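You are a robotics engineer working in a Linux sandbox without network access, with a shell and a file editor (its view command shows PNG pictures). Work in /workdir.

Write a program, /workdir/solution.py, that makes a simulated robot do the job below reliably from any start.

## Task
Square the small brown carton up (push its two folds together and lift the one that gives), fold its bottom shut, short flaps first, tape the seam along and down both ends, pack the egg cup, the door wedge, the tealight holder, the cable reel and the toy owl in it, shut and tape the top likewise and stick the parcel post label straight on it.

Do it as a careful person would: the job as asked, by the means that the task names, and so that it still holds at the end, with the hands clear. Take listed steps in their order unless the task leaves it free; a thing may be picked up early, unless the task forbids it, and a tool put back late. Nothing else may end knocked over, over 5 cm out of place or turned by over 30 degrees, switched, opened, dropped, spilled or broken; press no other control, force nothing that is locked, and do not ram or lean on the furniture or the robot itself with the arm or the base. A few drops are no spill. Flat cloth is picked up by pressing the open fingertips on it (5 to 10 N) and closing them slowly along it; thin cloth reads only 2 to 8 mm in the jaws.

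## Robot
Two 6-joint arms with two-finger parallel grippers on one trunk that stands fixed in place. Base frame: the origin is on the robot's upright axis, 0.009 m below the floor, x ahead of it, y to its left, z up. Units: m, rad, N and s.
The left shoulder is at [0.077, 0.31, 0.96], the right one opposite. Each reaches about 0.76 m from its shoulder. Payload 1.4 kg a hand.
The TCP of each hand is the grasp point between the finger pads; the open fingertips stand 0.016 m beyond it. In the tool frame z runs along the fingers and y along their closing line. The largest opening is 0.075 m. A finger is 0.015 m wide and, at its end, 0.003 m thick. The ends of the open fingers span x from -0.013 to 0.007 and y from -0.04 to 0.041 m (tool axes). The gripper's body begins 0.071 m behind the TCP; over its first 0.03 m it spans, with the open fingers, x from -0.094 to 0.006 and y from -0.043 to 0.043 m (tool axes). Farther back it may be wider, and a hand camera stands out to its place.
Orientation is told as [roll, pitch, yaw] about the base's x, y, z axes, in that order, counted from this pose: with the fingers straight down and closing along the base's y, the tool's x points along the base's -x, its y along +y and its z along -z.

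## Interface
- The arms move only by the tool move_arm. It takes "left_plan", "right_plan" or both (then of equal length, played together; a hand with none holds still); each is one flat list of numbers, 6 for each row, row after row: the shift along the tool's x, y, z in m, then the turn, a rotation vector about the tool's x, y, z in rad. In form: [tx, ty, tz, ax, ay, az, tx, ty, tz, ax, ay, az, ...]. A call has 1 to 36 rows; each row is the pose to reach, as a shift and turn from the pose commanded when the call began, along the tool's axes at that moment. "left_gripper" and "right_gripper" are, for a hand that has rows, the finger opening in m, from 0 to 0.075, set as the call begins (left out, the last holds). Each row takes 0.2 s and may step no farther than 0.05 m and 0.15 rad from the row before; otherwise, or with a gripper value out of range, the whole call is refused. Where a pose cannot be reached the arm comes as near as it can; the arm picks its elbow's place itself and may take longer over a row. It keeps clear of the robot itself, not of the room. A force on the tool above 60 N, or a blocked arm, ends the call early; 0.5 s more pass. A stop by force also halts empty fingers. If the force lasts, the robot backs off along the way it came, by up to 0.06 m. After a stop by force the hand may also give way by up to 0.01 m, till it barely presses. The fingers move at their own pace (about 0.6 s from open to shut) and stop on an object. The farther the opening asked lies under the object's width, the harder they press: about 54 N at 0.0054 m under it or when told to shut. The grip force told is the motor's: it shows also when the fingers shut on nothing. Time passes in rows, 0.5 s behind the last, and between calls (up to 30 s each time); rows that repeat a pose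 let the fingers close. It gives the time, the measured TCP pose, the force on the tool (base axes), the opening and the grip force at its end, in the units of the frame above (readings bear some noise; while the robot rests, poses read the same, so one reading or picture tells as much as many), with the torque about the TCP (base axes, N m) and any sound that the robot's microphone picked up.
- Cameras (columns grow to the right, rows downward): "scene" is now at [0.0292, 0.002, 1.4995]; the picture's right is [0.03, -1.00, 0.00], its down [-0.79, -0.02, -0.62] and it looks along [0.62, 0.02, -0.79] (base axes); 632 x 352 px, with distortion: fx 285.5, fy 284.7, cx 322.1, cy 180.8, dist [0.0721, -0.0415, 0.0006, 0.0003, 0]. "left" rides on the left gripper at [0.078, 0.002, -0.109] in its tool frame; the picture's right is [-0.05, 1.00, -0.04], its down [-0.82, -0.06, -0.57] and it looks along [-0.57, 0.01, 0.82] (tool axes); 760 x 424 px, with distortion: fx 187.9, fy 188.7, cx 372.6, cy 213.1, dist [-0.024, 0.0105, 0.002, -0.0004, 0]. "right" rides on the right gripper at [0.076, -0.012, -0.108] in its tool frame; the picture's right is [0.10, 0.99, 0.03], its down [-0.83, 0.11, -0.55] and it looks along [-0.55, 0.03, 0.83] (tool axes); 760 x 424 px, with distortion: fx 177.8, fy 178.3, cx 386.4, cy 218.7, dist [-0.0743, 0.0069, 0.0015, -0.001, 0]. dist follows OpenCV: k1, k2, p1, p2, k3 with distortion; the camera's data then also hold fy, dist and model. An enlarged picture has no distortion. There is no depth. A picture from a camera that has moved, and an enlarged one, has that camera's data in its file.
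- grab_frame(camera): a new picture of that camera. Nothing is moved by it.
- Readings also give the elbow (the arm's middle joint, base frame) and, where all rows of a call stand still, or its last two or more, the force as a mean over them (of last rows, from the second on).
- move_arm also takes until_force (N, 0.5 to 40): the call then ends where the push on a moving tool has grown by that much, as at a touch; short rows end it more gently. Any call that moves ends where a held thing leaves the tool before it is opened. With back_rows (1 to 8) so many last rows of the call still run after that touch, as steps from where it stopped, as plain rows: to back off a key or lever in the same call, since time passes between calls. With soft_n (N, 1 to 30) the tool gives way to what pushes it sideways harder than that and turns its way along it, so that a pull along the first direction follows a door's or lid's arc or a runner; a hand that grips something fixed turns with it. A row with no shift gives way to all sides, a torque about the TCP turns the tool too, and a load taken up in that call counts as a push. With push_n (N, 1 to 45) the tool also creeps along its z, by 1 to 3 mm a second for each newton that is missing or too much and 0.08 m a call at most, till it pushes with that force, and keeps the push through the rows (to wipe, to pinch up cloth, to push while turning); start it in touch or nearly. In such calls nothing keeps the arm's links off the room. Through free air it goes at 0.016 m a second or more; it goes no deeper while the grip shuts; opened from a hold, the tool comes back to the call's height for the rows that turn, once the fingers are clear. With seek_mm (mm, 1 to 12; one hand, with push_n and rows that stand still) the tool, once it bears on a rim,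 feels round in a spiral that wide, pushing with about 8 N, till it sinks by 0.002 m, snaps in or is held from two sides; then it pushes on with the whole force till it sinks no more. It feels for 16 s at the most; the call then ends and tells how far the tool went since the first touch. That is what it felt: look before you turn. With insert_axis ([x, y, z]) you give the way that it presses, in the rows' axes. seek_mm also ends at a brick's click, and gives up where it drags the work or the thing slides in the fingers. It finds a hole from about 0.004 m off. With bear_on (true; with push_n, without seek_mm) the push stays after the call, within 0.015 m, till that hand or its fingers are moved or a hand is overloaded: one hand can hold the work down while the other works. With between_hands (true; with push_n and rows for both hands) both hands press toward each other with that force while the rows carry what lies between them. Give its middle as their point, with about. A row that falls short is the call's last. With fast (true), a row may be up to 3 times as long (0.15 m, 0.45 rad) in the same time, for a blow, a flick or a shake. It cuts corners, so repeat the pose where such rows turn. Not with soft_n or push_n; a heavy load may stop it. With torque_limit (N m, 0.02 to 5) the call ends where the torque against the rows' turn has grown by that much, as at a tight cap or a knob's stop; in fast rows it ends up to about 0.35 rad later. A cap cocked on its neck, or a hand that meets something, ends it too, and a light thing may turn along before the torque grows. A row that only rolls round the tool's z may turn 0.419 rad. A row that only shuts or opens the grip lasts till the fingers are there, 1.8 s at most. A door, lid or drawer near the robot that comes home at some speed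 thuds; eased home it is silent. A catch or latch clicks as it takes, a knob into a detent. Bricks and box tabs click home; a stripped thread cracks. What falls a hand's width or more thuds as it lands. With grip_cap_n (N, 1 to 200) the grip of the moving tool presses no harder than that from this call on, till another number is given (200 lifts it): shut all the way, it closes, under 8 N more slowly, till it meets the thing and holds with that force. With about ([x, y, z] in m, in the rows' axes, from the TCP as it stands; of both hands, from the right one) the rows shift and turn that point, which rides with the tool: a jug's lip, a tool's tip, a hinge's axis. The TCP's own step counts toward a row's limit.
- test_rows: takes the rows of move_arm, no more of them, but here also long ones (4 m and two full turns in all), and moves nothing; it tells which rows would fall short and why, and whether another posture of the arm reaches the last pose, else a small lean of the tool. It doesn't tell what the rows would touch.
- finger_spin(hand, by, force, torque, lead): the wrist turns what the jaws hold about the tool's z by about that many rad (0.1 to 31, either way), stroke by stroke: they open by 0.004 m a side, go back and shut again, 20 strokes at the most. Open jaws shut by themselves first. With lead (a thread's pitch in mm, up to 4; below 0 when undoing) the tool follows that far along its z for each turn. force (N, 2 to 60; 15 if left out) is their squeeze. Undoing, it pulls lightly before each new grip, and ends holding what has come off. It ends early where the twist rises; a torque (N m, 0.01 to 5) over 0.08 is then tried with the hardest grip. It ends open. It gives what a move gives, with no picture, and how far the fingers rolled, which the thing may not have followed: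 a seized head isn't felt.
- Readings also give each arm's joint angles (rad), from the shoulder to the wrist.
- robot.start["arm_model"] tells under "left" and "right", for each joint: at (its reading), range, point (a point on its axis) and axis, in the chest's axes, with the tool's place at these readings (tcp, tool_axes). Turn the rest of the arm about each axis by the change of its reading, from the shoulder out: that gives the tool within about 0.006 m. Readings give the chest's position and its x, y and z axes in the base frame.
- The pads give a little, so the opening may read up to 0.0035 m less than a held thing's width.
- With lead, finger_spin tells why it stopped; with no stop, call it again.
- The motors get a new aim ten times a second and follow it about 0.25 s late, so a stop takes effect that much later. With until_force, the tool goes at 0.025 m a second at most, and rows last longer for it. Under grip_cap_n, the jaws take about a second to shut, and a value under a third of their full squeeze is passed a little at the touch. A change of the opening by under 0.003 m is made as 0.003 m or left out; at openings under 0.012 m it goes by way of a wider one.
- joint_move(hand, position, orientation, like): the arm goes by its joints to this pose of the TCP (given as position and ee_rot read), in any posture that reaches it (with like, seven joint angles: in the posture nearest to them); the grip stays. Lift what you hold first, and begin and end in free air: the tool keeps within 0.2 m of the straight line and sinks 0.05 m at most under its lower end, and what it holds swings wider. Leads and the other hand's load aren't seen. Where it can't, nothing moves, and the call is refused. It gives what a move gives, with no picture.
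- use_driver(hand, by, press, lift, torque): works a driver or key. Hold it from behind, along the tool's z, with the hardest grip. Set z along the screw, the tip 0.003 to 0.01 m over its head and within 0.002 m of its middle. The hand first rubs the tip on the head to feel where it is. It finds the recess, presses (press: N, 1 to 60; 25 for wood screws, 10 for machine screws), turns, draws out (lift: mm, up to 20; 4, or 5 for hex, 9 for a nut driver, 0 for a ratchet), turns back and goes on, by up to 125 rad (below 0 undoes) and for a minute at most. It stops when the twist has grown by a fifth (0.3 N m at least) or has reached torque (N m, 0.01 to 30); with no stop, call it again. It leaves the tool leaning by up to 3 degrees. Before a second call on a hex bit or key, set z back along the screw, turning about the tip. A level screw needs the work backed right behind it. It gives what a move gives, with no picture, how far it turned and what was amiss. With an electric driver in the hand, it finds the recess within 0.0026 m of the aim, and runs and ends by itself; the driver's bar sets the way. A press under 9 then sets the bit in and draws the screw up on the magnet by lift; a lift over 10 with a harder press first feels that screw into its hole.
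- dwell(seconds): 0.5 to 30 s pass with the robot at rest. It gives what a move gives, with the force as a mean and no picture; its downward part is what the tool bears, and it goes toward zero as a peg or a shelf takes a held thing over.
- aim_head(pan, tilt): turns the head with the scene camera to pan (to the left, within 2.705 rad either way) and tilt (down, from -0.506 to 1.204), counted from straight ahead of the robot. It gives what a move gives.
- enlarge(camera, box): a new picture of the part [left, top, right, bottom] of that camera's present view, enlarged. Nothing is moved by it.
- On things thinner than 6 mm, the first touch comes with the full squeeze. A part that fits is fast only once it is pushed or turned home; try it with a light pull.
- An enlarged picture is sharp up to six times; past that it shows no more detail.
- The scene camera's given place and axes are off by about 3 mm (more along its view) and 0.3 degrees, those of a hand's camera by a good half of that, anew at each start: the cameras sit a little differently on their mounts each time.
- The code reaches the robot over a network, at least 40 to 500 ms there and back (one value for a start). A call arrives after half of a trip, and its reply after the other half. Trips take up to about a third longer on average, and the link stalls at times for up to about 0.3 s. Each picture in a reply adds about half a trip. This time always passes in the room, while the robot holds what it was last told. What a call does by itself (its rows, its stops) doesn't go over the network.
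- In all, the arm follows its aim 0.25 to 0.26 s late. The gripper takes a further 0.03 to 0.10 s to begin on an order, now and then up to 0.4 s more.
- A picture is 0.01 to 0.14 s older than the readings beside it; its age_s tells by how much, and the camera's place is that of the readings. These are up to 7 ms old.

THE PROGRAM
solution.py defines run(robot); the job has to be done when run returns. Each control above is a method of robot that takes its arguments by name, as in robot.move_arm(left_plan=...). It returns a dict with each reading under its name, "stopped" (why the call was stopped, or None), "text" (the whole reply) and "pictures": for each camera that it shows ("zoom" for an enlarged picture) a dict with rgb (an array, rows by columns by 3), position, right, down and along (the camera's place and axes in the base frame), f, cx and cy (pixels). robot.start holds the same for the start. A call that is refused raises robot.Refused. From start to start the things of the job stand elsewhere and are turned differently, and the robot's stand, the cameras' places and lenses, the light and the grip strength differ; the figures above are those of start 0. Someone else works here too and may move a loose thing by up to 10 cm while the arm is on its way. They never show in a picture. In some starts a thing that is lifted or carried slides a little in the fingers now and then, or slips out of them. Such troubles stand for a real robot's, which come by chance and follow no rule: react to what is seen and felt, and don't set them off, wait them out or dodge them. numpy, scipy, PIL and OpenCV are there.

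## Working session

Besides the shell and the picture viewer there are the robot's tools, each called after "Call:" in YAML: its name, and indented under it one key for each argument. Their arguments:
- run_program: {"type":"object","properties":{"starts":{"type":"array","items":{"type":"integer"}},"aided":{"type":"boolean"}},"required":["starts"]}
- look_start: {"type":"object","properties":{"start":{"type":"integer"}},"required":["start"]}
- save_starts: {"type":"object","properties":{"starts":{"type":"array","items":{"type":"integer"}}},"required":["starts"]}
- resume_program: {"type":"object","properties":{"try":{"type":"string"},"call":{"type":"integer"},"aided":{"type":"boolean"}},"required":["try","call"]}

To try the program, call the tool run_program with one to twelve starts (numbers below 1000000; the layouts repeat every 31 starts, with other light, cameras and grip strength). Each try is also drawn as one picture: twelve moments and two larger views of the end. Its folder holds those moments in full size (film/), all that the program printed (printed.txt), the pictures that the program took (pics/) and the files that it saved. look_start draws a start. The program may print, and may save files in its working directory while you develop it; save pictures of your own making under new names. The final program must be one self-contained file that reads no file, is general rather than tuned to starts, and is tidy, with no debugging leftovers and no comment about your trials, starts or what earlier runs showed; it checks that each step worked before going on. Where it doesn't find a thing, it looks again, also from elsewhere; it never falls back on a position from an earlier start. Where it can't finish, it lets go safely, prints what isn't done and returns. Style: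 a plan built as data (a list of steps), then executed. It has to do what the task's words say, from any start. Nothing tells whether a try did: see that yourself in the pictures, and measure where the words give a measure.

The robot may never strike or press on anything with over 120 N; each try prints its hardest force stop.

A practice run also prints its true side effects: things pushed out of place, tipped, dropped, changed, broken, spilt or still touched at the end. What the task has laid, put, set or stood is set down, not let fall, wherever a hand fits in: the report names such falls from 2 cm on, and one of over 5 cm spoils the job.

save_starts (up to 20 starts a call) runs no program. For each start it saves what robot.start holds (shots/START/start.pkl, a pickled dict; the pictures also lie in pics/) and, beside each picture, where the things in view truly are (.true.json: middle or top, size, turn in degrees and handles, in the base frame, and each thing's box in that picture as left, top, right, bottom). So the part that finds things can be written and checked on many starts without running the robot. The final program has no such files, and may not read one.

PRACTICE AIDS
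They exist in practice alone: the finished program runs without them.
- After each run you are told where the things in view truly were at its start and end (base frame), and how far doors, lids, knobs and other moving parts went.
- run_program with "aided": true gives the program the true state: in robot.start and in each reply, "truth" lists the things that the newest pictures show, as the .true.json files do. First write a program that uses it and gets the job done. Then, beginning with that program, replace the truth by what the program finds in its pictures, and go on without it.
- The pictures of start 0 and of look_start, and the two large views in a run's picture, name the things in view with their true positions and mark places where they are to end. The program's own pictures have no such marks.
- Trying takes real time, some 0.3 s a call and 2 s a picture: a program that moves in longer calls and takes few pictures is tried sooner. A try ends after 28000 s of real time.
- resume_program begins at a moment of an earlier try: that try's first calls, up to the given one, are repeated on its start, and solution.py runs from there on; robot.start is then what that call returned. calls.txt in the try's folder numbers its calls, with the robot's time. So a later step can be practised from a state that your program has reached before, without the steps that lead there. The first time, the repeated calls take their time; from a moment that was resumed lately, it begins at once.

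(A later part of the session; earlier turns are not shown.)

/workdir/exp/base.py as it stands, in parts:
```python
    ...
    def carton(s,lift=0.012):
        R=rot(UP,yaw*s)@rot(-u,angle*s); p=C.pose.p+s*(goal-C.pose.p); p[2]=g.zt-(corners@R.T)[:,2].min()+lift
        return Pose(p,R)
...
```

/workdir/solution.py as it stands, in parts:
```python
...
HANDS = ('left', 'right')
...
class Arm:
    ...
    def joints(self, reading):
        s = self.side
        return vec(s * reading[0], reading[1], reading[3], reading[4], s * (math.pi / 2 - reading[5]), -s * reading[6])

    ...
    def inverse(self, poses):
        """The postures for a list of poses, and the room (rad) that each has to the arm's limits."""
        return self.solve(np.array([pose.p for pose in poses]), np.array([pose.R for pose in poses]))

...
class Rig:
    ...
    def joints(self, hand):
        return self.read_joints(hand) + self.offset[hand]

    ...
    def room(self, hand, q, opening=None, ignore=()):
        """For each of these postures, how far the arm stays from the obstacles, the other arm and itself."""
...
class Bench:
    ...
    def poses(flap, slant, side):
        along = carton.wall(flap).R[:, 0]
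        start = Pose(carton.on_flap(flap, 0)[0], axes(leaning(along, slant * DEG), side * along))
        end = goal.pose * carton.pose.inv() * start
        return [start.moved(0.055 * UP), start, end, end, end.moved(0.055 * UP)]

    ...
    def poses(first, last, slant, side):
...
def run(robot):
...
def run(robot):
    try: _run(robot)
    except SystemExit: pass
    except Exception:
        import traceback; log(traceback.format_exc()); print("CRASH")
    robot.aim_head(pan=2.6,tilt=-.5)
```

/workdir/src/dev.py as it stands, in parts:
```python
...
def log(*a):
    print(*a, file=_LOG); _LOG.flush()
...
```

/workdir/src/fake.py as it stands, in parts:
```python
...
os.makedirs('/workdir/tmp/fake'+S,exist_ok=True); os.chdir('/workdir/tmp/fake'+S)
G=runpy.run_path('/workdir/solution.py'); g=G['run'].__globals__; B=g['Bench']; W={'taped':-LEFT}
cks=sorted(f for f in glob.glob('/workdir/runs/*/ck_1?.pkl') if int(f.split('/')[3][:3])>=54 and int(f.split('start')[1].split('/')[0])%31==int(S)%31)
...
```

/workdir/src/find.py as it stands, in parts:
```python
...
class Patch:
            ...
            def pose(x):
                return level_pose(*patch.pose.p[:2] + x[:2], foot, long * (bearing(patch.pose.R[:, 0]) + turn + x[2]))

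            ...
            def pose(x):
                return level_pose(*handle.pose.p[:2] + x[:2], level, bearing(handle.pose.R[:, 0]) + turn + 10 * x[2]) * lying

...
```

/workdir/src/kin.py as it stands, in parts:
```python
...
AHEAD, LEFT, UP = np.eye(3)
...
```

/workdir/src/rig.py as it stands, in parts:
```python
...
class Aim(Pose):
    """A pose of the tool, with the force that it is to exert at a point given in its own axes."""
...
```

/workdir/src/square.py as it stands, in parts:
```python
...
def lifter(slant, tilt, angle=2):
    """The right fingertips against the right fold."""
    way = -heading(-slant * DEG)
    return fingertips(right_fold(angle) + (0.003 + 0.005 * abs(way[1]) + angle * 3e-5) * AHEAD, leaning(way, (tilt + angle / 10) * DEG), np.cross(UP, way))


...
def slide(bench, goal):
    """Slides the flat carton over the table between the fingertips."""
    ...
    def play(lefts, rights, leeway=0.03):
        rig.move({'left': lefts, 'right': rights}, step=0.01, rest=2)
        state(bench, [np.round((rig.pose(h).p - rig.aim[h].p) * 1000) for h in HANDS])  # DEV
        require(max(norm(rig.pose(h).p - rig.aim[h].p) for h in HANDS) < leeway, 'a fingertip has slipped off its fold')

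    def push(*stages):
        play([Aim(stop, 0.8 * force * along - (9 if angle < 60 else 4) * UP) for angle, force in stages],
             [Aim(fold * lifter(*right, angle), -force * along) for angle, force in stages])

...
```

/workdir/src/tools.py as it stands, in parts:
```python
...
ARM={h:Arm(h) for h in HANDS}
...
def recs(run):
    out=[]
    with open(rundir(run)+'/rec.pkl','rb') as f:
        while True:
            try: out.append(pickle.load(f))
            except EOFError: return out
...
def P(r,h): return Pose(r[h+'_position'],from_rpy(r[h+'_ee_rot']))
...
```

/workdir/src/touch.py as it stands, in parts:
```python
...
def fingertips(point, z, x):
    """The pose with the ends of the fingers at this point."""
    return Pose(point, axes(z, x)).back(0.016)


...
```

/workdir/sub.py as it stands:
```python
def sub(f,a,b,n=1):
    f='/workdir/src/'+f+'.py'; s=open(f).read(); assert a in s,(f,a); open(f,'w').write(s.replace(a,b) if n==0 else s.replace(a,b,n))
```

```bash
cd /workdir && cat src/tools.py | head -80; cat lg; cat tmp/v.py
```

```text
"""offline helpers"""
import sys, json, glob, pickle, os, time
sys.path.insert(0,'/workdir/src')
from rig import *
from PIL import Image
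np.set_printoptions(precision=4,suppress=True,linewidth=170)
Pose.__repr__ = lambda s: '[%.4f %.4f %.4f | %.1f %.1f %.1f]' % (*s.p, *np.degrees(to_rpy(s.R)))
ARM={h:Arm(h) for h in HANDS}
def load(f):
    f=sorted(glob.glob(f))[0] if '*' in f else f
    d=json.load(open(f[:-4]+'.json')); d['rgb']=np.array(Image.open(f).convert('RGB'))
    v=View(d); v.file=f
    return v
def ortho(v,frame,x0,x1,y0,y1,res,grid=None):
    xs=np.arange(x0,x1,res); ys=np.arange(y1,y0,-res)
    X,Y=np.meshgrid(xs,ys)
    uv=v.project(frame.at(np.stack([X,Y,0*X],-1))).astype(np.float32)
    im=cv2.remap(v.rgb,uv[...,0],uv[...,1],cv2.INTER_CUBIC)
    if grid:
        o=im.copy()
        for x in np.arange(np.ceil(x0/grid),x1/grid):
            c=int(round((x*grid-x0)/res)); cv2.line(o,(c,0),(c,im.shape[0]),(255,255,255),1); cv2.putText(im,'%d'%round(x*grid*1000),(c+1,10),0,0.33,(255,255,0))
        for y in np.arange(np.ceil(y0/grid),y1/grid):
            c=int(round((y1-y*grid)/res)); cv2.line(o,(0,c),(im.shape[1],c),(255,255,255),1); cv2.putText(im,'%d'%round(y*grid*1000),(1,c-1),0,0.33,(255,255,0))
        im=(0.8*im+0.2*o).astype(np.uint8)
    return im
def save(im,f='/workdir/tmp/a.png'): Image.fromarray(im).save(f)
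def sheet(ims,cols,f='/workdir/tmp/a.png',scale=1):
    ims=[cv2.resize(i,None,fx=scale,fy=scale,interpolation=cv2.INTER_AREA) if scale!=1 else i for i in ims]
    h=max(i.shape[0] for i in ims); w=max(i.shape[1] for i in ims)
    W=np.zeros((h*((len(ims)+cols-1)//cols),w*min(cols,len(ims)),3),np.uint8)
    for k,i in enumerate(ims): W[k//cols*h:k//cols*h+i.shape[0],k%cols*w:k%cols*w+i.shape[1]]=i if i.ndim==3 else i[...,None]
    save(W,f)
def rundir(run): return sorted(glob.glob('/workdir/runs/%s*'%run if 'start' not in run else '/workdir/runs/'+run))[0]
def recs(run):
    out=[]
    with open(rundir(run)+'/rec.pkl','rb') as f:
        while True:
            try: out.append(pickle.load(f))
            except EOFError: return out
def short(n): return n.replace('small brown carton ', '').replace('small brown ', '')
def views(run):
    """all pictures of a run, with .n (call), .cam, .now (readings), .T (truth so far)"""
    fs=[f for f in sorted(glob.glob(rundir(run)+'/pics/*.png'),key=lambda f:int(os.path.basename(f).split('_')[0])) if not os.path.basename(f).startswith('000')]
    rs=recs(run); k=sum(r['name'] in('grab_frame','enlarge') for r in rs)
    out=[];now=None;T={}
    metas=[(f,json.load(open(f[:-4]+'.json'))) for f in fs]; i=0
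    for r in rs:
        if 'left_position' in r: now=r
        for t in r.get('truth',[]): T[short(t['name'])]=dict(t,n=r['n'])
        if r['name'] in('grab_frame','enlarge'):
            c=list(r['cams'].values())[0]
            j=next((j for j in range(i,len(metas)) if abs(metas[j][1]['f']-c['f'])<.01 and abs(metas[j][1]['cx']-c['cx'])<.01 and np.allclose(metas[j][1]['position'],c['position'],atol=1e-5)),None)
            if j is None: continue
            i=j+1
            v=load(metas[j][0]); v.n=r['n']; v.cam=r['args']['camera']; v.now=now; v.T=dict(T); v.zoom=r['name']=='enlarge'
            if v.cam in HANDS and now:
                v.mount=P(now,v.cam).inv()*v.pose; v.q=ARM[v.cam].joints(now[v.cam+'_joint angles']); v.pose=ARM[v.cam].forward(v.q+r['offset'][v.cam])*v.mount
            if now: v.arms=arms_of(now,r['offset'])
            out.append(v)
    return out
def P(r,h): return Pose(r[h+'_position'],from_rpy(r[h+'_ee_rot']))
def start(n): return pickle.load(open(f'/workdir/shots/{n}/start.pkl','rb'))
def truth(n):
    T={}
    for f in glob.glob(f'/workdir/shots/{n}/pics/*.true.json'):
        for t in json.load(open(f))['things']: T[short(t['name'])]=t
    return T
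from see import *
def arms_of(now,off=None):
    b=[ARM[h].balls(ARM[h].joints(now[h+'_joint angles'])+(0 if off is None else off[h]),now[h+'_gripper_width']) for h in HANDS]
    return np.vstack([x[0] for x in b]),np.concatenate([x[1] for x in b])
def draw(v,boxes,im=None,col=(255,0,0)):
    im=v.rgb.copy() if im is None else im
    o,p,n=outline(v,boxes,0.004)
    if len(o):
      for u in v.project(on_boxes(boxes,o,p)): cv2.circle(im,(int(round(u[0])),int(round(u[1]))),0,col,-1)
    return im
#!/bin/bash
# lg [run] [width] : the log without plain calls (A=regex keeps these angles, e.g. A=lw or A=.bf)
d=$(ls -d runs/${1:-}* | tail -1); [ -d runs/$1 ] && d=runs/$1; echo $d; grep -v '^#[0-9]* [a-z_]* t=\|^     [lr] \|^viewing' $d/log.txt | sed -E "s/\b(${A:-zzz}):/\1=/g; s/ ?\b[a-z]{2,3}:-?[0-9]+\??//g; s/np.float64|array//g; s/(-?[0-9]+)\.([] ,])/\1\2/g; s/-0\b([] ,])/0\1/g; s/\[ +/[/g; s/\| -?180.0 -?0.0//; s/(0\.[0-9]{3})[0-9]+( |\])/\1\2/g" | tr -s ' ' | cut -c1-${2:-200}
"""v.py cols width run:n[:cam] ... -> first picture at/after call n"""
import sys; sys.path.insert(0,'/workdir/src')
from tools import *
cols,w=int(sys.argv[1]),int(sys.argv[2]); ims=[]; C={}
for a in sys.argv[3:]:
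    run,n,*cam=a.split(':'); run=run.replace('s','_start'); n=int(n)
    vs=C.setdefault(run,None) or views(run); C[run]=vs
    vs=[v for v in vs if not cam or v.cam[0]==cam[0]]
    v=[v for v in vs if v.n>=n][0] if n>0 else [v for v in vs if v.n<=-n][-1]
    im=cv2.resize(v.rgb,(w,w*v.h//v.w),interpolation=cv2.INTER_AREA); cv2.putText(im,'%s %d'%(run.split('start')[1],v.n),(3,14),0,.5,(255,255,0),1); ims.append(im)
sheet(ims,cols); print('ok')
```

```bash
cd /workdir && python3 tmp/v.py 2 640 064s9:-105:s 064s9:108:s && for d in runs/06[2-4]_start*; do echo $(basename $d) $(grep -A3 "===== stand the" $d/log.txt | grep "choose lead" | head -1 | cut -c12-) "|" $(grep -A60 "===== turn the carton over" $d/log.txt | grep "choose lead" | head -1| cut -c12-) "|" $(grep "^>> held" $d/log.txt | head -1 | grep -o "\[0\.[0-9]*, -0\.[0-9]*, 0\.[0-9]*\] [-0-9.]*"); done; sed -n 255,262p runs/064_start9/log.txt | cut -c1-200
```

```text
ok
062_start3 right [25, 70, 0, 1] 0.45 | | [0.426, -0.043, 0.746] -90.0
062_start6 right [25, 70, 0, 1] 0.47 | right [25, 80, 20, 1] 1.12 | [0.445, -0.171, 0.747] -92.0
063_start1 right [25, 65, 20, 1] 0.63 | right [25, 80, -20, -1] 1.15 | [0.429, -0.244, 0.74] -90.0
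063_start8 right [25, 65, 0, 1] 0.50 | right [25, 80, 20, 1] 0.53 | [0.444, -0.209, 0.751] -100.0
064_start0 right [25, 60, 0, 1] 0.55 | | [0.461, -0.152, 0.751] -93.0
064_start10 right [25, 70, 0, 1] 0.45 | right [25, 80, 20, 1] 0.60 | [0.441, -0.167, 0.738] -96.0
064_start11 right [25, 70, 0, 1] 0.45 | right [25, 80, -20, -1] 0.59 | [0.488, -0.059, 0.732] -92.0
064_start14 right [25, 70, 20, 1] 0.92 | right [25, 80, -20, -1] 1.48 | [0.409, -0.234, 0.741] -91.0
064_start16 right [12, 70, 0, 1] 0.50 | right [25, 80, 20, 1] 0.50 | [0.504, -0.051, 0.746] -97.0
064_start2 right [25, 70, 0, 1] 0.45 | | [0.429, -0.057, 0.739] -89.0
064_start5 right [25, 65, 0, 1] 0.54 | right [25, 80, 20, 1] 0.52 |
064_start7 right [25, 70, 0, 1] 0.46 | | [0.431, -0.177, 0.741] -93.0
064_start8 right [25, 65, 0, 1] 0.53 | | [0.453, -0.19, 0.751] -94.0
064_start9 right [25, 80, 10, 1] 2.93 | | [0.402, -0.28, 0.735] -95.0
===== stand the carton bottom up attempt 0 call 105 t 320.9 cpu 10
choose lead right [25, 80, 10, 1] 2.93
#106 move_arm t=330.1 {'right_gripper': 0.05}
     r [0.2621 -0.2778 0.9115 | -64.2 7.6 74.8] F[-0.6, 1.5, 0.2] w0.0504
#107 move_arm t=330.9 
     r [0.2633 -0.2748 0.9126 | -64.7 6.0 75.3] F[0.3, -1.0, 1.2] w0.0504
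     !! right hand out of reach, approached as far as the arm can: row 1 (row 1: the arm would meet the robot's body; short by 0.003 m and 0.035 rad)
XXXXX the move was stopped: out of reach call 107
```

View /workdir/tmp/a.png

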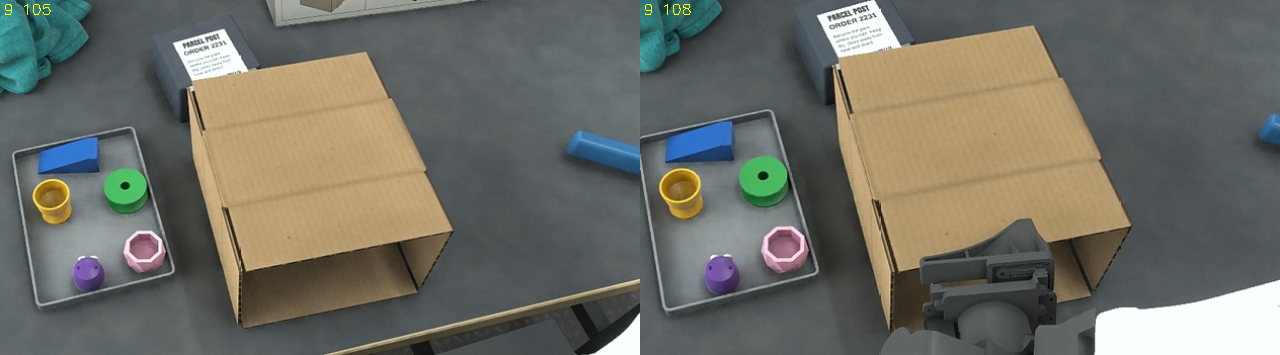

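```bash
cd /workdir && cat > tmp/ck.py <<'E'
"""load a checkpoint with the present solution.py: g (globals), b (bench)"""
import sys,os,runpy
sys.path.insert(0,'/workdir/src')
from tools import *
os.makedirs('/workdir/tmp/w',exist_ok=True); os.chdir('/workdir/tmp/w')
G=runpy.run_path('/workdir/solution.py'); g=G['run'].__globals__
g['log']=print
def ck(run,n):
    b=g['restore'](run.replace('s','_start'),n); b.rig.whim=0; b.__dict__.setdefault('lane',0.); return b
E
cat > tmp/t.py <<'E'
from ck import *
b=ck('064s9',105); rig=b.rig
def lead(bench,options,poses,result,scenes=None):
    opts={(f,l,s,sd):0 for f in (12,25,45) for l in (70,80) for s in range(-80,81,10) for sd in (1,-1)}
    for h in HANDS:
        t=g['rate'](rig,h,opts,poses,0.003,scenes,('carton','arm')); C=rig.costs
        for k in np.argsort(t)[:12]:
            o=list(opts)[k]; P=poses(*o); q,sl=rig.arm[h].inverse(P[:2])
            print(h,o,'%.2f'%t[k],np.round(C[:,k],1),np.round(q[0],2),np.round(rig.room(h,q,0.003,('carton','arm')),3))
    raise SystemExit
g['lead_by_flap']=lead
print(b.carton.pose,b.spot)
g['stand_up'](b,b.spot)
E
cd tmp && python3 t.py; cd ..; python3 - <<'E'
import sys; sys.path.insert(0,'src')
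from tools import *
for r in recs('064_start9'):
    if 'would meet' in r['text']: print(r['n'],np.round(ARM['right'].joints(r['right_joint angles']),2),r['right_position'],r['right_elbow'])
E
```

```text
[0.4042 -0.2854 0.8211 | -90.2 0.1 85.0] [ 0.365 -0.28 ]
left (45, 70, 80, -1) 1037.52 [   0.     0.     0.     0.     0.     0.     0.6 1000. ] [-1.18  0.73  1.9  -0.93 -0.36 -0.84] [0.053 0.048]
left (25, 70, 80, -1) 1037.53 [   0.3    0.     0.     0.     0.     0.     0.6 1000. ] [-1.23  0.81  1.96 -1.12 -0.27 -1.16] [0.013 0.023]
left (45, 80, 80, -1) 1037.55 [   0.     0.     0.     0.     0.     0.     1.3 1000. ] [-1.18  0.73  1.9  -0.93 -0.36 -0.84] [0.053 0.048]
left (25, 80, 80, -1) 1037.56 [   0.3    0.     0.     0.     0.     0.     1.3 1000. ] [-1.23  0.81  1.96 -1.12 -0.27 -1.16] [0.013 0.023]
left (12, 70, 80, -1) 1037.76 [   5.7    0.5    0.     0.     0.     0.     0.6 1000. ] [-1.25  0.88  1.97 -1.24 -0.24 -1.37] [-0.014  0.01 ]
left (12, 80, 80, -1) 1037.78 [   5.7    0.5    0.     0.     0.     0.     1.3 1000. ] [-1.25  0.88  1.97 -1.24 -0.24 -1.37] [-0.014  0.01 ]
left (45, 70, 70, -1) 1075.00 [   0.    0.    0.    0.    0.    0. 1000. 1000.] [-1.23  0.68  1.85 -0.72 -0.17 -0.86] [0.055 0.056]
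left (25, 70, 70, -1) 1075.00 [   0.1    0.     0.     0.     0.     0.  1000.  1000. ] [-1.29  0.77  1.93 -0.99 -0.05 -1.17] [0.015 0.021]
left (45, 70, 60, -1) 1075.01 [   0.     0.     0.     0.     0.3    0.1 1000.  1000. ] [-1.28  0.66  1.76 -0.49  0.01 -0.85] [0.056 0.056]
left (25, 70, 60, -1) 1075.02 [   0.2    0.     0.     0.     0.3    0.1 1000.  1000. ] [-1.35  0.76  1.87 -0.84  0.17 -1.15] [0.014 0.018]
left (45, 80, 70, -1) 1075.04 [   0.     0.     0.     0.     0.6    0.4 1000.  1000. ] [-1.23  0.68  1.85 -0.72 -0.17 -0.86] [0.055 0.056]
left (25, 80, 70, -1) 1075.04 [   0.1    0.     0.     0.     0.6    0.4 1000.  1000. ] [-1.29  0.77  1.93 -0.99 -0.05 -1.17] [0.015 0.021]
right (45, 70, -50, -1) 0.00 [0. 0. 0. 0. 0. 0. 0. 0.] [-0.65 -0.05  2.7   0.54  1.1  -0.61] [0.033 0.046]
right (45, 70, 10, 1) 0.00 [0. 0. 0. 0. 0. 0. 0. 0.] [ 0.91 -0.42  2.68  0.56 -0.75  0.63] [0.041 0.054]
right (45, 70, -60, -1) 0.00 [0. 0. 0. 0. 0. 0. 0. 0.] [-0.64  0.23  2.54  0.77  1.18 -0.28] [0.02  0.043]
right (45, 70, 20, 1) 0.01 [0. 0. 0. 0. 0. 0. 0. 0.] [ 0.94 -0.19  2.56  0.68 -0.84  0.44] [0.038 0.051]
right (45, 70, -40, -1) 0.08 [0.1 0.1 0.  0.  0.  0.  0.  0. ] [-0.63 -0.33  2.81  0.41  0.98 -0.87] [0.047 0.046]
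right (45, 80, -40, -1) 0.08 [0.1 0.1 0.  0.  0.  0.  0.  0.1] [-0.63 -0.33  2.81  0.41  0.98 -0.87] [0.047 0.046]
right (45, 70, 0, 1) 0.13 [0.  0.1 0.  0.  0.  0.  0.  0. ] [ 0.84 -0.67  2.78  0.49 -0.6   0.82] [0.05  0.053]
right (45, 80, -50, -1) 0.19 [0.  0.  0.  0.  0.  0.  0.  0.2] [-0.65 -0.05  2.7   0.54  1.1  -0.61] [0.033 0.046]
right (45, 70, 30, 1) 0.33 [0.  0.  0.  0.  0.2 0.1 0.  0.3] [ 0.94  0.04  2.43  0.85 -0.9   0.24] [0.031 0.053]
right (45, 80, 0, 1) 0.44 [0.  0.1 0.  0.  0.  0.  0.  0.4] [ 0.84 -0.67  2.78  0.49 -0.6   0.82] [0.05  0.053]
right (45, 70, -30, -1) 0.48 [0.3 0.5 0.  0.  0.  0.  0.  0. ] [-0.56 -0.62  2.89  0.39  0.81 -1.09] [0.046 0.051]
right (45, 80, -30, -1) 0.48 [0.3 0.5 0.  0.  0.  0.  0.  0. ] [-0.56 -0.62  2.89  0.39  0.81 -1.09] [0.046 0.051]
107 [ 1.13 -0.3   2.86  0.28 -1.15  0.51] [0.2596, -0.2516, 0.9127] [0.0351, -0.3529, 1.2119]
109 [ 1.18 -0.38  2.77  0.56 -1.16  0.39] [0.2515, -0.2517, 0.9354] [0.0311, -0.3721, 1.205]
114 [ 1.15 -0.35  2.86  0.25 -1.13  0.52] [0.2598, -0.2447, 0.914] [0.031, -0.3641, 1.2081]
119 [ 1.15 -0.3   2.85  0.25 -1.13  0.49] [0.2597, -0.2429, 0.9092] [0.037, -0.352, 1.2121]
124 [ 1.18 -0.32  2.83  0.3  -1.13  0.46] [0.2579, -0.2368, 0.9158] [0.0359, -0.3589, 1.21]
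```

```bash
cd /workdir && cat > tmp/e.py <<'E'
from sub import sub
sub('handle', "for angle in (0, 12, 25, 45, 60, 65, 70, 80, 90)}", "for angle in (12, 25, 32, 39, 45, 60, 65, 70, 80, 90)}")
sub('handle', "(first + 90 - last) / 100 + abs(slant) / 200", "(first / 48) ** 2 + (90 - last) / 100 + abs(slant) / 200")
sub('handle', "for first in (0, 12, 25) for last", "for first in (12, 25, 32, 39) for last")
sub('handle', "for angle in (12, 25, 32,", "for angle in (0, 12, 25, 32,")
E
PYTHONPATH=. python3 tmp/e.py; ./mk FAILS=8; cat > tmp/t.py <<'E'
from ck import *
b=ck('064s9',105); rig=b.rig
def lead(bench,options,poses,result,scenes=None):
    print(g['choose'](rig,'right',options,poses,0.003,scenes,('carton','arm')))
    raise SystemExit
g['lead_by_flap']=lead
g['stand_up'](b,b.spot)
E
(cd tmp; python3 t.py); A='lw|.bf' ./lg 064_start16 175 | grep -v '^carton\|^ true\|^gun' | sed -n '/===== square/,/===== tape the bottom/p' | grep -v "^>> [0-9]" | head -60
```

```text
choose lead r [39, 70, 10, 1] 0.95 
((39, 70, 10, 1), np.float64(0.9475670503618926))
===== square the carton up attempt 0 call 76 t 135.1 cpu 10
choose slide l [0, 40] 0.11 
choose slide r [90, 20] 1.13 [0 0 0 0.1]
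>> [([2, -20, 8]), ([2, 26, -1])] [-0.7 0.1 -0.2] [-1.4 0.5 0.3] [0.506, -0.19, 0.746] -86.0 0 bbf=0 fbf=0 lbf=0 lw=2 rbf=0
choose slide l [10, 30] 0.26 
choose slide r [40, 30] 0.56 
>> [([1, -23, 10]), ([-5, 30, 1])] [0.1 -1.2 -0.7] [-0.6 -0.4 0.4] [0.505, -0.181, 0.746] -90.0 0 bbf=0 fbf=0 lbf=0 lw=2 rbf=0
choose square_up l [10, 30] 0.63 
choose square_up r [30, 35] 0.34 
choose square_up r [5] 0.18 
>> [([-2, 5, -3]), ([-1, 13, 4])] [0.5 -7 -8.6] [-0.5 4.4 -1.8] [0.506, -0.165, 0.746] -92.0 0 bbf=0? fbf=0 lbf=0 lw=2 rbf=0
>> [([-2, 3, -2]), ([-4, 17, -1])] [0 -13.9 -8.3] [-0.5 13.8 1.6] [0.505, -0.164, 0.746] -92.0 0 bbf=0? fbf=0 lbf=0 lw=9 rbf=0
>> [([-1, 6, -3]), ([-5, 5, -5])] [0.1 -8.2 -8.9] [0.5 8.1 0.4] [0.504, -0.164, 0.755] -92.0 5 bbf=0? fbf=0 lbf=0 lw=13 rbf=0
>> [([-1, 7, -2]), ([11, -31, 1])] [0.3 -4 -4.6] [0.5 9.5 -4 ] [0.51, -0.16, 0.775] -90.0 15 bbf=0? fbf=0 lbf=0 lw=12 rbf=0
XXXXX a fingertip has slipped off its fold call 103
>> [0.3 -4 -4.6] [0.5 9.5 -4 ] [0.51, -0.16, 0.775] -90.0 15 bbf=0? fbf=0 lbf=0 lw=12 rbf=0
 !! heard: thud
===== square the carton up attempt 1 call 108 t 236.4 cpu 12
choose slide l [0, 30] 7.00 [6 6.1 0 0.4]
choose slide r [0, 10] 0.29 
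>> [([-2, -23, 7]), ([-4, 31, 5])] [-0.1 -0.7 -0.9] [-0.4 -0.2 -0.6] [0.505, -0.081, 0.746] -95.0 0 bbf=0 fbf=0 lbf=0 lw=2 rbf=0
choose slide l [0, 30] 6.98 [5.7 6.1 0.1 0.3]
choose slide r [0, 10] 0.36 
>> [([-1, -23, 11]), ([-4, 31, 5])] [0.2 -1.3 -1 ] [-0.5 -0.4 1 ] [0.507, -0.055, 0.746] -96.0 0 bbf=0 fbf=0 lbf=0 lw=2 rbf=0
choose square_up l [5, 40] 7.22 [5.5 5.5]
choose square_up r [0, 35] 0.10 
choose square_up r [5] 0.20 
>> [([0, -3, 0]), ([2, -10, 4])] [-0.8 -4.5 -7.5] [0.9 9.4 -4.9] [0.508, -0.065, 0.746] -96.0 0 bbf=0? fbf=0? lbf=0 lw=2 rbf=0
>> [([-2, -6, 1]), ([-1, 5, -4])] [-1.6 -13.5 -7.8] [1.3 17.7 0.4] [0.507, -0.052, 0.746] -96.0 0 bbf=0? fbf=0? lbf=0 lw=8 rbf=0
>> [([-2, -3, 0]), ([-2, -6, -6])] [-0.4 -6.4 -8 ] [1.3 10.3 0 ] [0.506, -0.052, 0.753] -97.0 4 bbf=0? fbf=0? lbf=0 lw=15 rbf=0
>> [([0, 2, 0]), ([1, -5, -3])] [0.1 -3.1 -4.5] [0.4 4.4 -0.7] [0.507, -0.051, 0.746] -96.0 0 bbf=0? fbf=0? lbf=0 lw=55 rbf=0
>> [([1, 1, 1]), ([2, 2, 4])] [-0.1 -2.6 -4.5] [0.4 2.8 -1.5] [0.507, -0.052, 0.746] -96.0 0 bbf=0? fbf=0? lbf=0 lw=85 rbf=0
>> [([-1, -1, 3]), ([-2, -5, -16])] [-0.3 0.6 0.9] [-1 -0.8 -4.1] [0.503, -0.058, 0.746] -96.0 0 bbf=0? fbf=0? lbf=0 lw=128 rbf=0
>> [([-1, -1, 3]), ([-7, -31, 7])] [-0.3 0.6 0.9] [1.4 7.1 -13.9] [0.502, -0.058, 0.746] -96.0 0 bbf=0? fbf=0? lbf=0 lw=135 rbf=0
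>> held [-0.3 0.6 0.9] [1.4 5.9 -11.6] [0.504, -0.051, 0.746] -97.0 0 bbf=0? fbf=0? lbf=0 lw=135 rbf=0
===== stand the carton bottom up attempt 0 call 145 t 441.7 cpu 14
choose lead right [12, 70, 0, 1] 0.50
===== lay the tape gun ready attempt 0 call 157 t 482.0 cpu 15
choose gun_place r [0.5, -0.56, -106.0] 0.87 
choose move_gun 1 [0.500 -0.560 0.769 74.0] [35 0 -1] [35.0, 0.0, -1.0] -0.48 [0.2 2.5 0 ]
hover tape gun [1 -7 0] 0.1
take right tape gun 0.021 0.023 [2 -3 4]
===== fold the short bottom flaps attempt 0 call 173 t 509.6 cpu 17
choose lead right [1, 20, -1] 0.28
choose lead right [0, -20, 1] 1.10
choose lead right [0.02, 30.0, -1.0] 2.15
steer 6.2 l 1,1,0,1,2,4,16 r 2,0,0,0,1,4,12
XXXXX a flap does not give call 226
>> [0.2 2.2 -0.9] [3.1 2.4 -8.3] [0.362, -0.154, 0.871] -95.0 90 bbf=-1 fbf=-1 lbf=135 lw=87 rbf=102
===== fold the short bottom flaps attempt 1 call 232 t 649.9 cpu 21
steer 0.2 l 0,0 r 0,0
steer 8.0 l 1,1,2,1,3,10,12 r 1,1,1,1,3,3,12
>> held [0.1 3.3 1.5] [0.2 -2.4 -1.9] [0.354, -0.158, 0.871] -95.0 90 bbf=-1 fbf=-1 lbf=156 lw=91 rbf=151
===== fold the long bottom flaps attempt 0 call 256 t 742.1 cpu 24
choose lead left [0.08, 80.0, -1.0] 1.05
steer 2.5 l 0,0,0,0,0,0,0,0,0,0,1,1,1,2 r 1,0,0,0,1,0,1,1,1,1,1,1,1,1
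XXXXX a flap does not give call 291
>> [1.6 -0.2 -0.4] [-4.4 2.1 -5.8] [0.344, -0.157, 0.87] -95.0 90 bbf=89 fbf=29 lbf=95 lw=92 rbf=92
===== fold the long bottom flaps attempt 1 call 298 t 846.8 cpu 29
steer 3.8 l 1,1,0,1,1,2,1,1,0,0,1,1,2,3 r 1,1,2,1,1,1,1,1,1,2,1,1,1,1
```

```bash
cd /workdir && grep "^bias\|^calib\|^squaring\|^table" runs/064_start16/log.txt | cut -c1-200; sed -n '/===== square the carton up attempt 0/,/^choose slide l .10/p' runs/064_start16/log.txt | cut -c1-130; for d in runs/06[2-4]_start*; do grep -A14 "^choose slide r" $d/log.txt | grep "^>> \[arr" | sed "s/^/$(basename $d) /; s/array//g" | tr -s ' ' | cut -c1-125; done
```

```text
bias [ 1.2 -1.1 -3.8]
table [0.4146 -0.9516 0.7404 | -180.0 0.0 -173.8] spots [ 0.435 -0.17 ] [ 0.44 -0.29]
calib left [-0.3 -0.   0.4  1.5 -0.4  2. ] [11.2  2.5 -5.2  1.5 -2.6 -0.6] 0.65
calib right [-0.5  0.2  0.4 -0.1  0.6 -2.4] [ 2.5 -0.8  3.6 -0.1  1.1  1.5] 0.69
squaring [0.4876 -0.1188 0.7404 | 180.0 0.0 100.6] [0.4550 -0.1100 0.7404 | 180.0 0.0 90.0] 0.68
===== square the carton up attempt 0 call 76 t 135.1 cpu 10
choose slide l [0, 40] 0.11 
choose slide r [90, 20] 1.13 [0.  0.  0.  0.1]
#77 move_arm t=144.6 {'left_gripper': 0.0}
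     l [0.4748 -0.1037 0.8143 | -40.9 -0.6 8.9] F[-0.1, -0.5, -0.1] w0.0000
#78 move_arm t=145.8 
     l [0.4809 -0.0945 0.7997 | -40.1 0.2 10.2] F[-1.8, 0.9, 0.9] w0.0000
#79 move_arm t=150.3 {'right_gripper': 0.01}
     r [0.5547 -0.5046 0.8070 | 20.2 -0.7 -79.4] F[-3.5, 1.6, 0.4] w0.0101
#80 enlarge t=None {'camera': 'scene', 'box': [208, 80, 470, 226]}
carton [ 0.5214 -0.3006  0.7465] yaw -79.4 corner 2.0 [ 0. -0.  0.  0.  0.  0. -0.  0.] share 0.95 cover 0.99 off [-0.  0.  0.]
#81 move_arm t=153.3 
     l [0.4794 -0.0960 0.7528 | -36.4 3.3 10.9] F[-4.8, 7.6, 5.4] w0.0000
     r [0.5528 -0.5014 0.7625 | 21.1 -3.0 -80.8] F[1.3, -3.9, 3.1] w0.0101
#82 move_arm t=157.9 
     l [0.4572 -0.1169 0.7621 | -43.9 -1.8 -0.9] F[1.3, -1.2, -0.7] w0.0000
     r [0.4513 -0.4620 0.7629 | 20.5 5.0 -87.3] F[1.9, -1.3, 1.3] w0.0101
>> [array([  2., -20.,   8.]), array([ 2., 26., -1.])] [-0.7  0.1 -0.2] [-1.4  0.5  0.3] [0.506, -0.19, 0.746] -86.0 0 bbf:0 btf:0
#83 move_arm t=160.0 
     l [0.4499 -0.0844 0.7945 | -39.7 1.5 -0.2] F[-0.4, -1.0, -0.5] w0.0000
     r [0.4469 -0.4955 0.8046 | 19.8 1.3 -89.9] F[0.3, -0.5, -1.5] w0.0101
#84 move_arm t=167.0 
     l [0.1006 0.5187 0.9999 | -0.1 -0.2 74.5] F[-0.3, 1.3, 0.9] w0.0000
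#85 move_arm t=170.1 
     r [0.1045 -0.5201 0.9986 | 0.4 0.3 -74.7] F[0.2, -0.6, -0.3] w0.0101
#86 enlarge t=None {'camera': 'scene', 'box': [214, 97, 476, 243]}
carton [ 0.5111 -0.2625  0.7465] yaw -86.8 corner 2.0 [ 0.  0. -0. -0. -0.  0.  0.  0.] share 0.90 cover 1.00 off [56. 32.  0.]
  true [  5. -73.   4.] -87.0 0 bbf:0 btf:0 bw:178 fbf:0 ftf:0? lbf:0 ltf:0 lw:2 rbf:0 rtf:0 rw:2
choose slide l [10, 30] 0.26 
062_start3 >> [([-1., -2., 3.]), ([ 0., -4., 2.])] [ 0.2 -4.4 1.1] [-0.6 5.9 -0.8] [0.436, -0.073, 0.748] -90.0 0 bbf:0 btf:0
062_start6 >> [([0., 2., 0.]), ([2., 3., 2.])] [ 0.2 -5.8 -1.3] [-0.5 4.5 0.1] [0.445, -0.2, 0.749] -95.0 1 bbf:0 btf:0 bw:17
063_start1 >> [([ 4., -1., 5.]), ([ 6., 8., -1.])] [-0.8 -4.1 0.4] [-1.4 3.5 0.8] [0.432, -0.259, 0.741] -89.0 0 bbf:0 btf:0?
063_start8 >> [([1., 0., 4.]), ([-1., 5., 1.])] [-0.6 -4.7 -0.5] [0.1 3.6 1.6] [0.447, -0.215, 0.754] -90.0 1 bbf:0 btf:0? bw
064_start0 >> [([ 6., -0., 4.]), ([ 3., 6., -1.])] [-0.5 -5.3 -1.2] [-0.8 3.5 0.3] [0.476, -0.186, 0.751] -90.0 0 bbf:0 btf:0
064_start10 >> [([ -4., -10., 1.]), ([ 1., -8., 2.])] [ 0.3 -3.3 0.2] [0.4 6.4 0.7] [0.444, -0.179, 0.738] -95.0 0 bbf:0 btf:
064_start11 >> [([3., 5., 0.]), ([1., 4., 3.])] [ 0.1 -7.1 -2.9] [-0.4 4.4 -1.3] [0.489, -0.079, 0.735] -91.0 0 bbf:0 btf:0 b
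064_start16 >> [([ 1., -23., 10.]), ([-5., 30., 1.])] [ 0.1 -1.2 -0.7] [-0.6 -0.4 0.4] [0.505, -0.181, 0.746] -90.0 0 bbf:0 b
064_start16 >> [([ -2., -23., 7.]), ([-4., 31., 5.])] [-0.1 -0.7 -0.9] [-0.4 -0.2 -0.6] [0.505, -0.081, 0.746] -95.0 0 bbf:0 
064_start16 >> [([ -1., -23., 11.]), ([-4., 31., 5.])] [ 0.2 -1.3 -1. ] [-0.5 -0.4 1. ] [0.507, -0.055, 0.746] -96.0 0 bbf:0 
064_start2 >> [([ 0., -2., 2.]), ([ 2., 0., -2.])] [ 0.5 -5. -0.6] [-0.9 4.6 0.8] [0.44, -0.083, 0.741] -89.0 1 bbf:0 btf:0 b
064_start5 >> [([ 0., -0., 2.]), ([ 3., 4., -1.])] [-0.4 -4.2 1.2] [-0.9 4.1 0.9] [0.473, -0.079, 0.748] -89.0 0 bbf:0 btf:0?
064_start7 >> [([10., -2., 2.]), ([1., 3., 2.])] [-0.6 -5.5 -2. ] [-0.6 4.4 -0.1] [0.434, -0.186, 0.742] -93.0 0 bbf:0 btf:0 
064_start8 >> [([ 3., -0., 5.]), ([2., 3., 3.])] [-0.5 -5.1 -0.9] [-0.1 4.1 1.2] [0.448, -0.216, 0.755] -90.0 0 bbf:0 btf:0? 
064_start9 >> [([-4., 0., 4.]), ([ 6., 2., -1.])] [-1.1 -3. 2.3] [-0.1 4.4 -0.2] [0.408, -0.308, 0.736] -95.0 0 bbf:0 btf:0 b
```

```bash
cd /workdir && python3 - <<'E'
import glob,re
for d in sorted(glob.glob('runs/05[4-9]_start*')+glob.glob('runs/06*_start*')):
    try: L=open(d+'/log.txt').read().split('\n')
    except: continue
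    for i,l in enumerate(L):
        if re.match(r'choose square_up r \[\d+\]',l):
            out=[]
            for m in L[i+1:i+60]:
                if m.startswith('>> [arr'):
                    n=[float(x) for x in re.findall(r'-?\d+\.?\d*',m.split(' bbf')[0])]; lw=re.search(r' lw:(\d+)',m).group(1)
                    out.append('%3s/%-2d F%4.1f,%4.1f g%3d z%3d'%(lw,n[-1],-n[7],n[10],n[4]-n[1],n[5]))
                if m.startswith('XXXX') or len(out)==4: break
            print(d[5:].replace('_start','s').ljust(7),' | '.join(out))
E
```

```text
054s0   
054s0   
054s23  
054s6   
054s8   
054s8   
054s9   
054s9   
054s9   
056s12    2/0  F 7.1, 4.4 g  8 z  0 |  11/0  F13.3,14.1 g 15 z -1 |  17/4  F 7.9, 8.5 g  2 z -4 |  51/1  F 2.9, 4.1 g -8 z -5
056s3     2/0  F 7.8, 3.5 g  1 z  1 |  10/0  F14.5,13.7 g  7 z  0 |  14/5  F 9.1, 9.0 g -6 z -4 |  52/0  F 5.0, 3.8 g-13 z -6
056s3   
056s3   
062s3     2/0  F 4.8, 5.8 g -1 z  2 |   9/0  F12.2,15.3 g  4 z -3 |  26/0  F 6.7, 9.2 g -2 z -4 |  58/0  F 2.3, 4.3 g -4 z -1
062s6     2/0  F 3.5, 6.5 g  4 z -1 |  12/0  F12.1,15.3 g 11 z  1 |  30/0  F 6.1, 7.7 g  8 z -1 |  56/1  F 1.9, 3.2 g -1 z  1
062s6    86/0  F 1.3, 1.2 g  4 z  0 | 124/0  F-1.1,-0.5 g  0 z-12 | 135/0  F-1.1, 2.7 g -5 z  2
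063s1     2/0  F 5.1, 5.8 g  7 z -4 |  12/0  F12.0,15.3 g 11 z -1 |  30/0  F 6.1, 7.8 g  9 z -1 |  57/1  F 1.7, 2.5 g  2 z -3
063s8     2/0  F 3.5, 6.1 g  6 z -1 |  11/0  F11.6,15.5 g 11 z  0 |  30/0  F 5.9, 7.9 g  8 z -1 |  56/1  F 1.6, 3.3 g -2 z -3
063s8    85/0  F 1.1, 1.4 g  3 z -1 | 118/0  F-0.6,-1.0 g  6 z -6 | 135/0  F-0.6, 2.1 g -6 z  1
064s0     2/0  F 4.1, 6.7 g  5 z  1 |  10/0  F10.8,15.9 g 10 z -3 |  29/0  F 5.4, 8.9 g  6 z -1 |  59/0  F 0.8, 3.3 g  3 z -1
064s10    2/0  F 3.5, 5.9 g  3 z -2 |  12/0  F10.8,15.6 g 11 z  0 |  30/0  F 5.2, 8.8 g  7 z  0 |  58/0  F 0.9, 3.3 g  1 z -4
064s11    2/0  F 4.1, 8.1 g -3 z  0 |   9/0  F11.4,16.9 g  3 z -6 |  30/0  F 5.9, 9.9 g  2 z  2 |  59/0  F 1.6, 4.4 g -2 z  0
064s14    2/0  F 4.3, 5.4 g  4 z  1 |  11/0  F11.9,14.6 g 10 z  1 |  28/0  F 7.2, 7.8 g  6 z -1 |  56/0  F 2.4, 2.8 g  0 z -3
064s16    2/0  F 7.0, 4.4 g  8 z  4 |   9/0  F13.9,13.8 g 14 z -1 |  13/5  F 8.2, 8.1 g -1 z -5 |  12/15 F 4.0, 9.5 g-38 z  1
064s16    2/0  F 4.5, 9.4 g -7 z  4 |   8/0  F13.5,17.7 g 11 z -4 |  15/4  F 6.4,10.3 g -3 z -6 |  55/0  F 3.1, 4.4 g -7 z -3
064s2     2/0  F 2.2, 8.1 g  2 z -1 |  12/0  F 9.6,17.0 g 10 z  2 |  30/0  F 4.4, 9.6 g  5 z  0 |  61/0  F 0.3, 4.4 g  5 z  2
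064s5     2/0  F 4.1, 6.2 g  5 z -2 |  12/0  F11.4,15.7 g 11 z -1 |  31/0  F 5.4, 7.8 g  8 z  0 |  58/1  F 1.1, 3.9 g  3 z  0
064s5    83/0  F 3.6, 1.0 g  2 z  7 |  80/0  F-0.8, 2.9 g-12 z -5 | 135/0  F-0.8, 3.2 g -7 z 19
064s7     2/0  F 3.6, 6.6 g  4 z  2 |   9/0  F10.5,15.9 g 10 z -2 |  28/0  F 4.6, 9.2 g  5 z  0 |  58/0  F 0.4, 4.2 g  2 z  0
064s8     2/0  F 4.0, 6.5 g  5 z -1 |  12/0  F11.7,15.5 g 12 z  2 |  29/0  F 6.1, 7.8 g  7 z -3 |  56/1  F 1.9, 3.4 g -2 z -3
064s9     2/0  F 5.7, 5.6 g  6 z -2 |  12/0  F11.8,15.0 g 12 z  0 |  31/0  F 6.7, 7.6 g  9 z  1 |  57/1  F 2.7, 2.9 g  0 z -2
```

```bash
cd /workdir && cat > tmp/e.py <<'E'
from sub import sub
sub('square', '''def slide(bench, goal):
    """Slides the flat carton over the table between the fingertips."""''', '''def slide(bench, goal, dip):
    """Slides the flat carton over the table between the fingertips, which are aimed this far under the table's top."""''')
sub('square', "rig.aim[h].p[2] + 0.001) * UP)", "rig.aim[h].p[2] - dip) * UP)")
sub('square', "for slack in (0.012, 0.025):", "for slack, dip in ((0.012, 0.001), (0.025, 0.003), (0.035, 0.005)):")
sub('square', "slide(bench, goal)\n", "slide(bench, goal, dip)\n")
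sub('square', '''        play([Aim(stop, 0.8 * force * along - (9 if angle < 60 else 4) * UP) for angle, force in stages],
             [Aim(fold * lifter(*right, angle), -force * along) for angle, force in stages])
''', '''        """Gives how much farther apart the hands stay than they are aimed."""
        play([Aim(stop, 0.8 * force * along - (9 if angle < 60 else 4) * UP) for angle, force in stages],
             [Aim(fold * lifter(*right, angle), -force * along) for angle, force in stages])
        return np.diff([(rig.pose(h).p - rig.aim[h].p) @ along for h in HANDS])[0]
''')
sub('square', '''        push((6, 10), (10, 13), (12, 17 + 2 * bench.attempt))
        push((20, 13), (30, 9))
''', '''        pressed = push((6, 10), (10, 13), (12, 17 + 2 * bench.attempt))
        if push((20, 15), (30, 10)) > pressed + 0.008:
            push((28, 19 + 2 * bench.attempt))
''')
E
PYTHONPATH=. python3 tmp/e.py; A='lw' ./lg 064_start5 150 | grep -v '^ true\|^gun' | sed -n '/===== square/,/===== stand/p' | tail -22; A='lw|.bf' ./lg 064_start16 175 | grep -v '^ true\|^gun' | sed -n '/===== fold the short bottom flaps attempt 0/,/===== fold the short bottom flaps attempt 1/p' | awk 'NR<=24 || /XXX/'
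```

```text
carton [0.451 0.009 0.826 ] yaw -92.9 corner 73.6 [-1 -4 0 -2 9 -6 5 1] share 0.52 cover 0.98 off [-21 88 0]
carton [0.517 0.012 0.753] yaw -5.1 corner 2.0 [0 0 0 0 0 0 0 0] share 0.24 cover 0.86 off [45 91 -72]
carton [0.469 0.001 0.782] yaw -9.3 corner 23.3 [0 0 0 0 0 0 0 0] share 0.27 cover 0.90 off [-2 80 -43]
carton [0.455 0.006 0.812] yaw -93.2 corner 68.8 [-1 0 0 -1 0 1 -3 0] share 0.84 cover 0.99 off [-16 85 -14]
XXXXX the carton is not square call 131
>> [-0.7 -0.1 -1.5] [-0.2 -0.1 1.1] [0.452, 0.035, 0.747] -93.0 0 lw=69
carton [0.455 0.006 0.812] yaw -93.3 corner 68.8 [-1 0 0 -2 0 1 -3 0] share 0.88 cover 0.98 off [0 0 0]
===== square the carton up attempt 1 call 133 t 375.4 cpu 13
choose square_up l [20, 40] 0.27 
choose square_up r [0, 35] 0.17 
choose square_up r [5] 0.28 
carton [0.455 0.006 0.812] yaw -93.2 corner 68.9 [-1 0 0 -1 0 0 -3 0] share 0.89 cover 0.98 off [0 0 0]
>> [([-4, 4, -3]), ([-2, 6, 7])] [0.7 -3.6 -4.4] [-0.2 1 -1.3] [0.452, 0.038, 0.747] -94.0 0 lw=83
>> [([-1, -2, 2]), ([-1, -14, -5])] [-0.2 0.8 1 ] [-0.2 2.9 -8.8] [0.447, -0.036, 0.747] -95.0 0 lw=80
>> [([-1, -2, 2]), ([5, -9, 19])] [-0.2 0.8 1 ] [0.1 3.2 -10.9] [0.451, 0.01, 0.747] -94.0 0 lw=135
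>> held [-0.2 0.8 1 ] [0.1 2.9 -10.4] [0.452, 0.011, 0.747] -94.0 0 lw=135
carton [0.453 0.044 0.826 ] yaw -93.6 corner 94.0 [0 0 0 0 0 0 0 0] share 0.13 cover 0.54 off [-4 9 0]
carton [0.448 -0.032 0.826 ] yaw -93.6 corner 92.5 [1 1 0 0 2 1 1 0] share 0.82 cover 0.99 off [-9 -69 0]
carton [0.456 -0.013 0.812] yaw -93.2 corner 76.4 [-1 0 0 -4 -1 -2 -6 0] share 0.69 cover 0.95 off [-1 -50 -14]
carton [0.493 -0.031 0.782] yaw -2.5 corner 7.7 [0 0 1 -2 0 0 -3 0] share 0.35 cover 0.95 off [37 -67 -43]
carton [0.458 -0.036 0.812] yaw -5.0 corner 73.4 [1 0 -3 -4 -3 -1 9 0] share 0.37 cover 0.93 off [2 -73 -14]
===== stand the carton bottom up attempt 0 call 148 t 503.4 cpu 14
===== fold the short bottom flaps attempt 0 call 173 t 509.6 cpu 17
choose lead right [1, 20, -1] 0.28
carton [0.439 -0.158 0.866] yaw -96.7 corner 97.7 [2 2 1 0 1 1 0 1] share 0.89 cover 0.99 off [0 0 0]
>> 0.003 [-0.3 0 -1.3] [0.1 0 0.4] [0.359, -0.159, 0.871] -93.0 90 bbf=0 fbf=0 lbf=0 lw=82 rbf=0
carton [0.437 -0.169 0.866] yaw -93.6 corner 94.2 [1 1 1 0 1 0 -1 1] share 0.95 cover 1.00 off [3 0 0]
choose lead right [0, -20, 1] 1.10
carton [0.439 -0.170 0.866] yaw -93.5 corner 94.8 [1 0 -1 0 1 0 -1 1] share 0.98 cover 0.99 off [2 -1 0]
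>> 0.002 [-0.3 0 -1.3] [-0.2 -0.5 0.8] [0.358, -0.166, 0.872] -93.0 90 bbf=0 fbf=-1 lbf=26 lw=84 rbf=0
carton [0.436 -0.174 0.866] yaw -92.6 corner 95.6 [2 2 1 0 24 0 -1 1] share 0.94 cover 0.99 off [-2 -4 0]
choose lead right [0.02, 30.0, -1.0] 2.15
carton [0.435 -0.174 0.866] yaw -92.6 corner 95.6 [2 2 1 0 24 0 -1 1] share 0.94 cover 0.99 off [0 0 0]
>> 0.003 [-0.3 0 -1.3] [1 -1 -2.8] [0.361, -0.16, 0.871] -93.0 90 bbf=-1 fbf=-1 lbf=23 lw=84 rbf=27
carton [0.438 -0.170 0.866] yaw -93.0 corner 95.2 [2 1 0 0 24 24 -2 -1] share 0.97 cover 0.98 off [2 4 0]
steer 6.2 l 1,1,0,1,2,4,16 r 2,0,0,0,1,4,12
carton [0.438 -0.169 0.866] yaw -93.1 corner 95.1 [2 1 0 0 23 24 -2 -2] share 0.96 cover 0.98 off [0 0 0]
>> 1.1 0.9 gain 1.00 [3 1 -3] [0.5 -2.6 -2.8] [0.6 3.1 -4.5] [0.361, -0.16, 0.871] -92.0 90 bbf=-1 fbf=-1 lbf=41 lw=85 rbf=44
>> 1.1 0.9 gain 1.00 [-1 1 3] [0.5 -2.6 -2.8] [0.6 3.1 -4.5] [0.361, -0.16, 0.871] -92.0 90 bbf=-1 fbf=-1 lbf=41 lw=85 rbf=44
>> 2.0 1.5 gain 1.00 [1 2 -1] [1 -3.6 -6.2] [1.1 5 -8.8] [0.363, -0.16, 0.871] -92.0 90 bbf=-3 fbf=-2 lbf=52 lw=85 rbf=55
>> 2.0 1.5 gain 1.00 [-2 3 2] [1 -3.6 -6.2] [1.1 5 -8.8] [0.363, -0.16, 0.871] -92.0 90 bbf=-3 fbf=-2 lbf=52 lw=85 rbf=55
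>> 2.6 1.8 gain 1.10 [-1 1 0] [1.7 -4.6 -9 ] [1.6 6 -12.6] [0.366, -0.16, 0.871] -92.0 90 bbf=-4 fbf=-3 lbf=58 lw=85 rbf=62
>> 2.6 1.8 gain 1.10 [-5 4 3] [1.7 -4.6 -9 ] [1.6 6 -12.6] [0.366, -0.16, 0.871] -92.0 90 bbf=-4 fbf=-3 lbf=58 lw=85 rbf=62
>> 2.9 2.0 gain 1.21 [-3 1 1] [1.7 -4.4 -10.1] [1.3 6.4 -13.3] [0.367, -0.16, 0.87] -92.0 90 bbf=-4 fbf=-4 lbf=63 lw=85 rbf=63
>> 2.9 1.8 gain 1.21 [-6 3 3] [1.7 -4.4 -10.1] [1.3 6.4 -13.3] [0.367, -0.16, 0.87] -92.0 90 bbf=-4 fbf=-4 lbf=63 lw=85 rbf=63
>> 2.9 2.1 gain 1.33 [-2 0 0] [1.4 -4.3 -10.2] [0.8 6.6 -12.6] [0.367, -0.16, 0.87] -92.0 90 bbf=-4 fbf=-4 lbf=63 lw=85 rbf=63
XXXXX a flap does not give call 226
```

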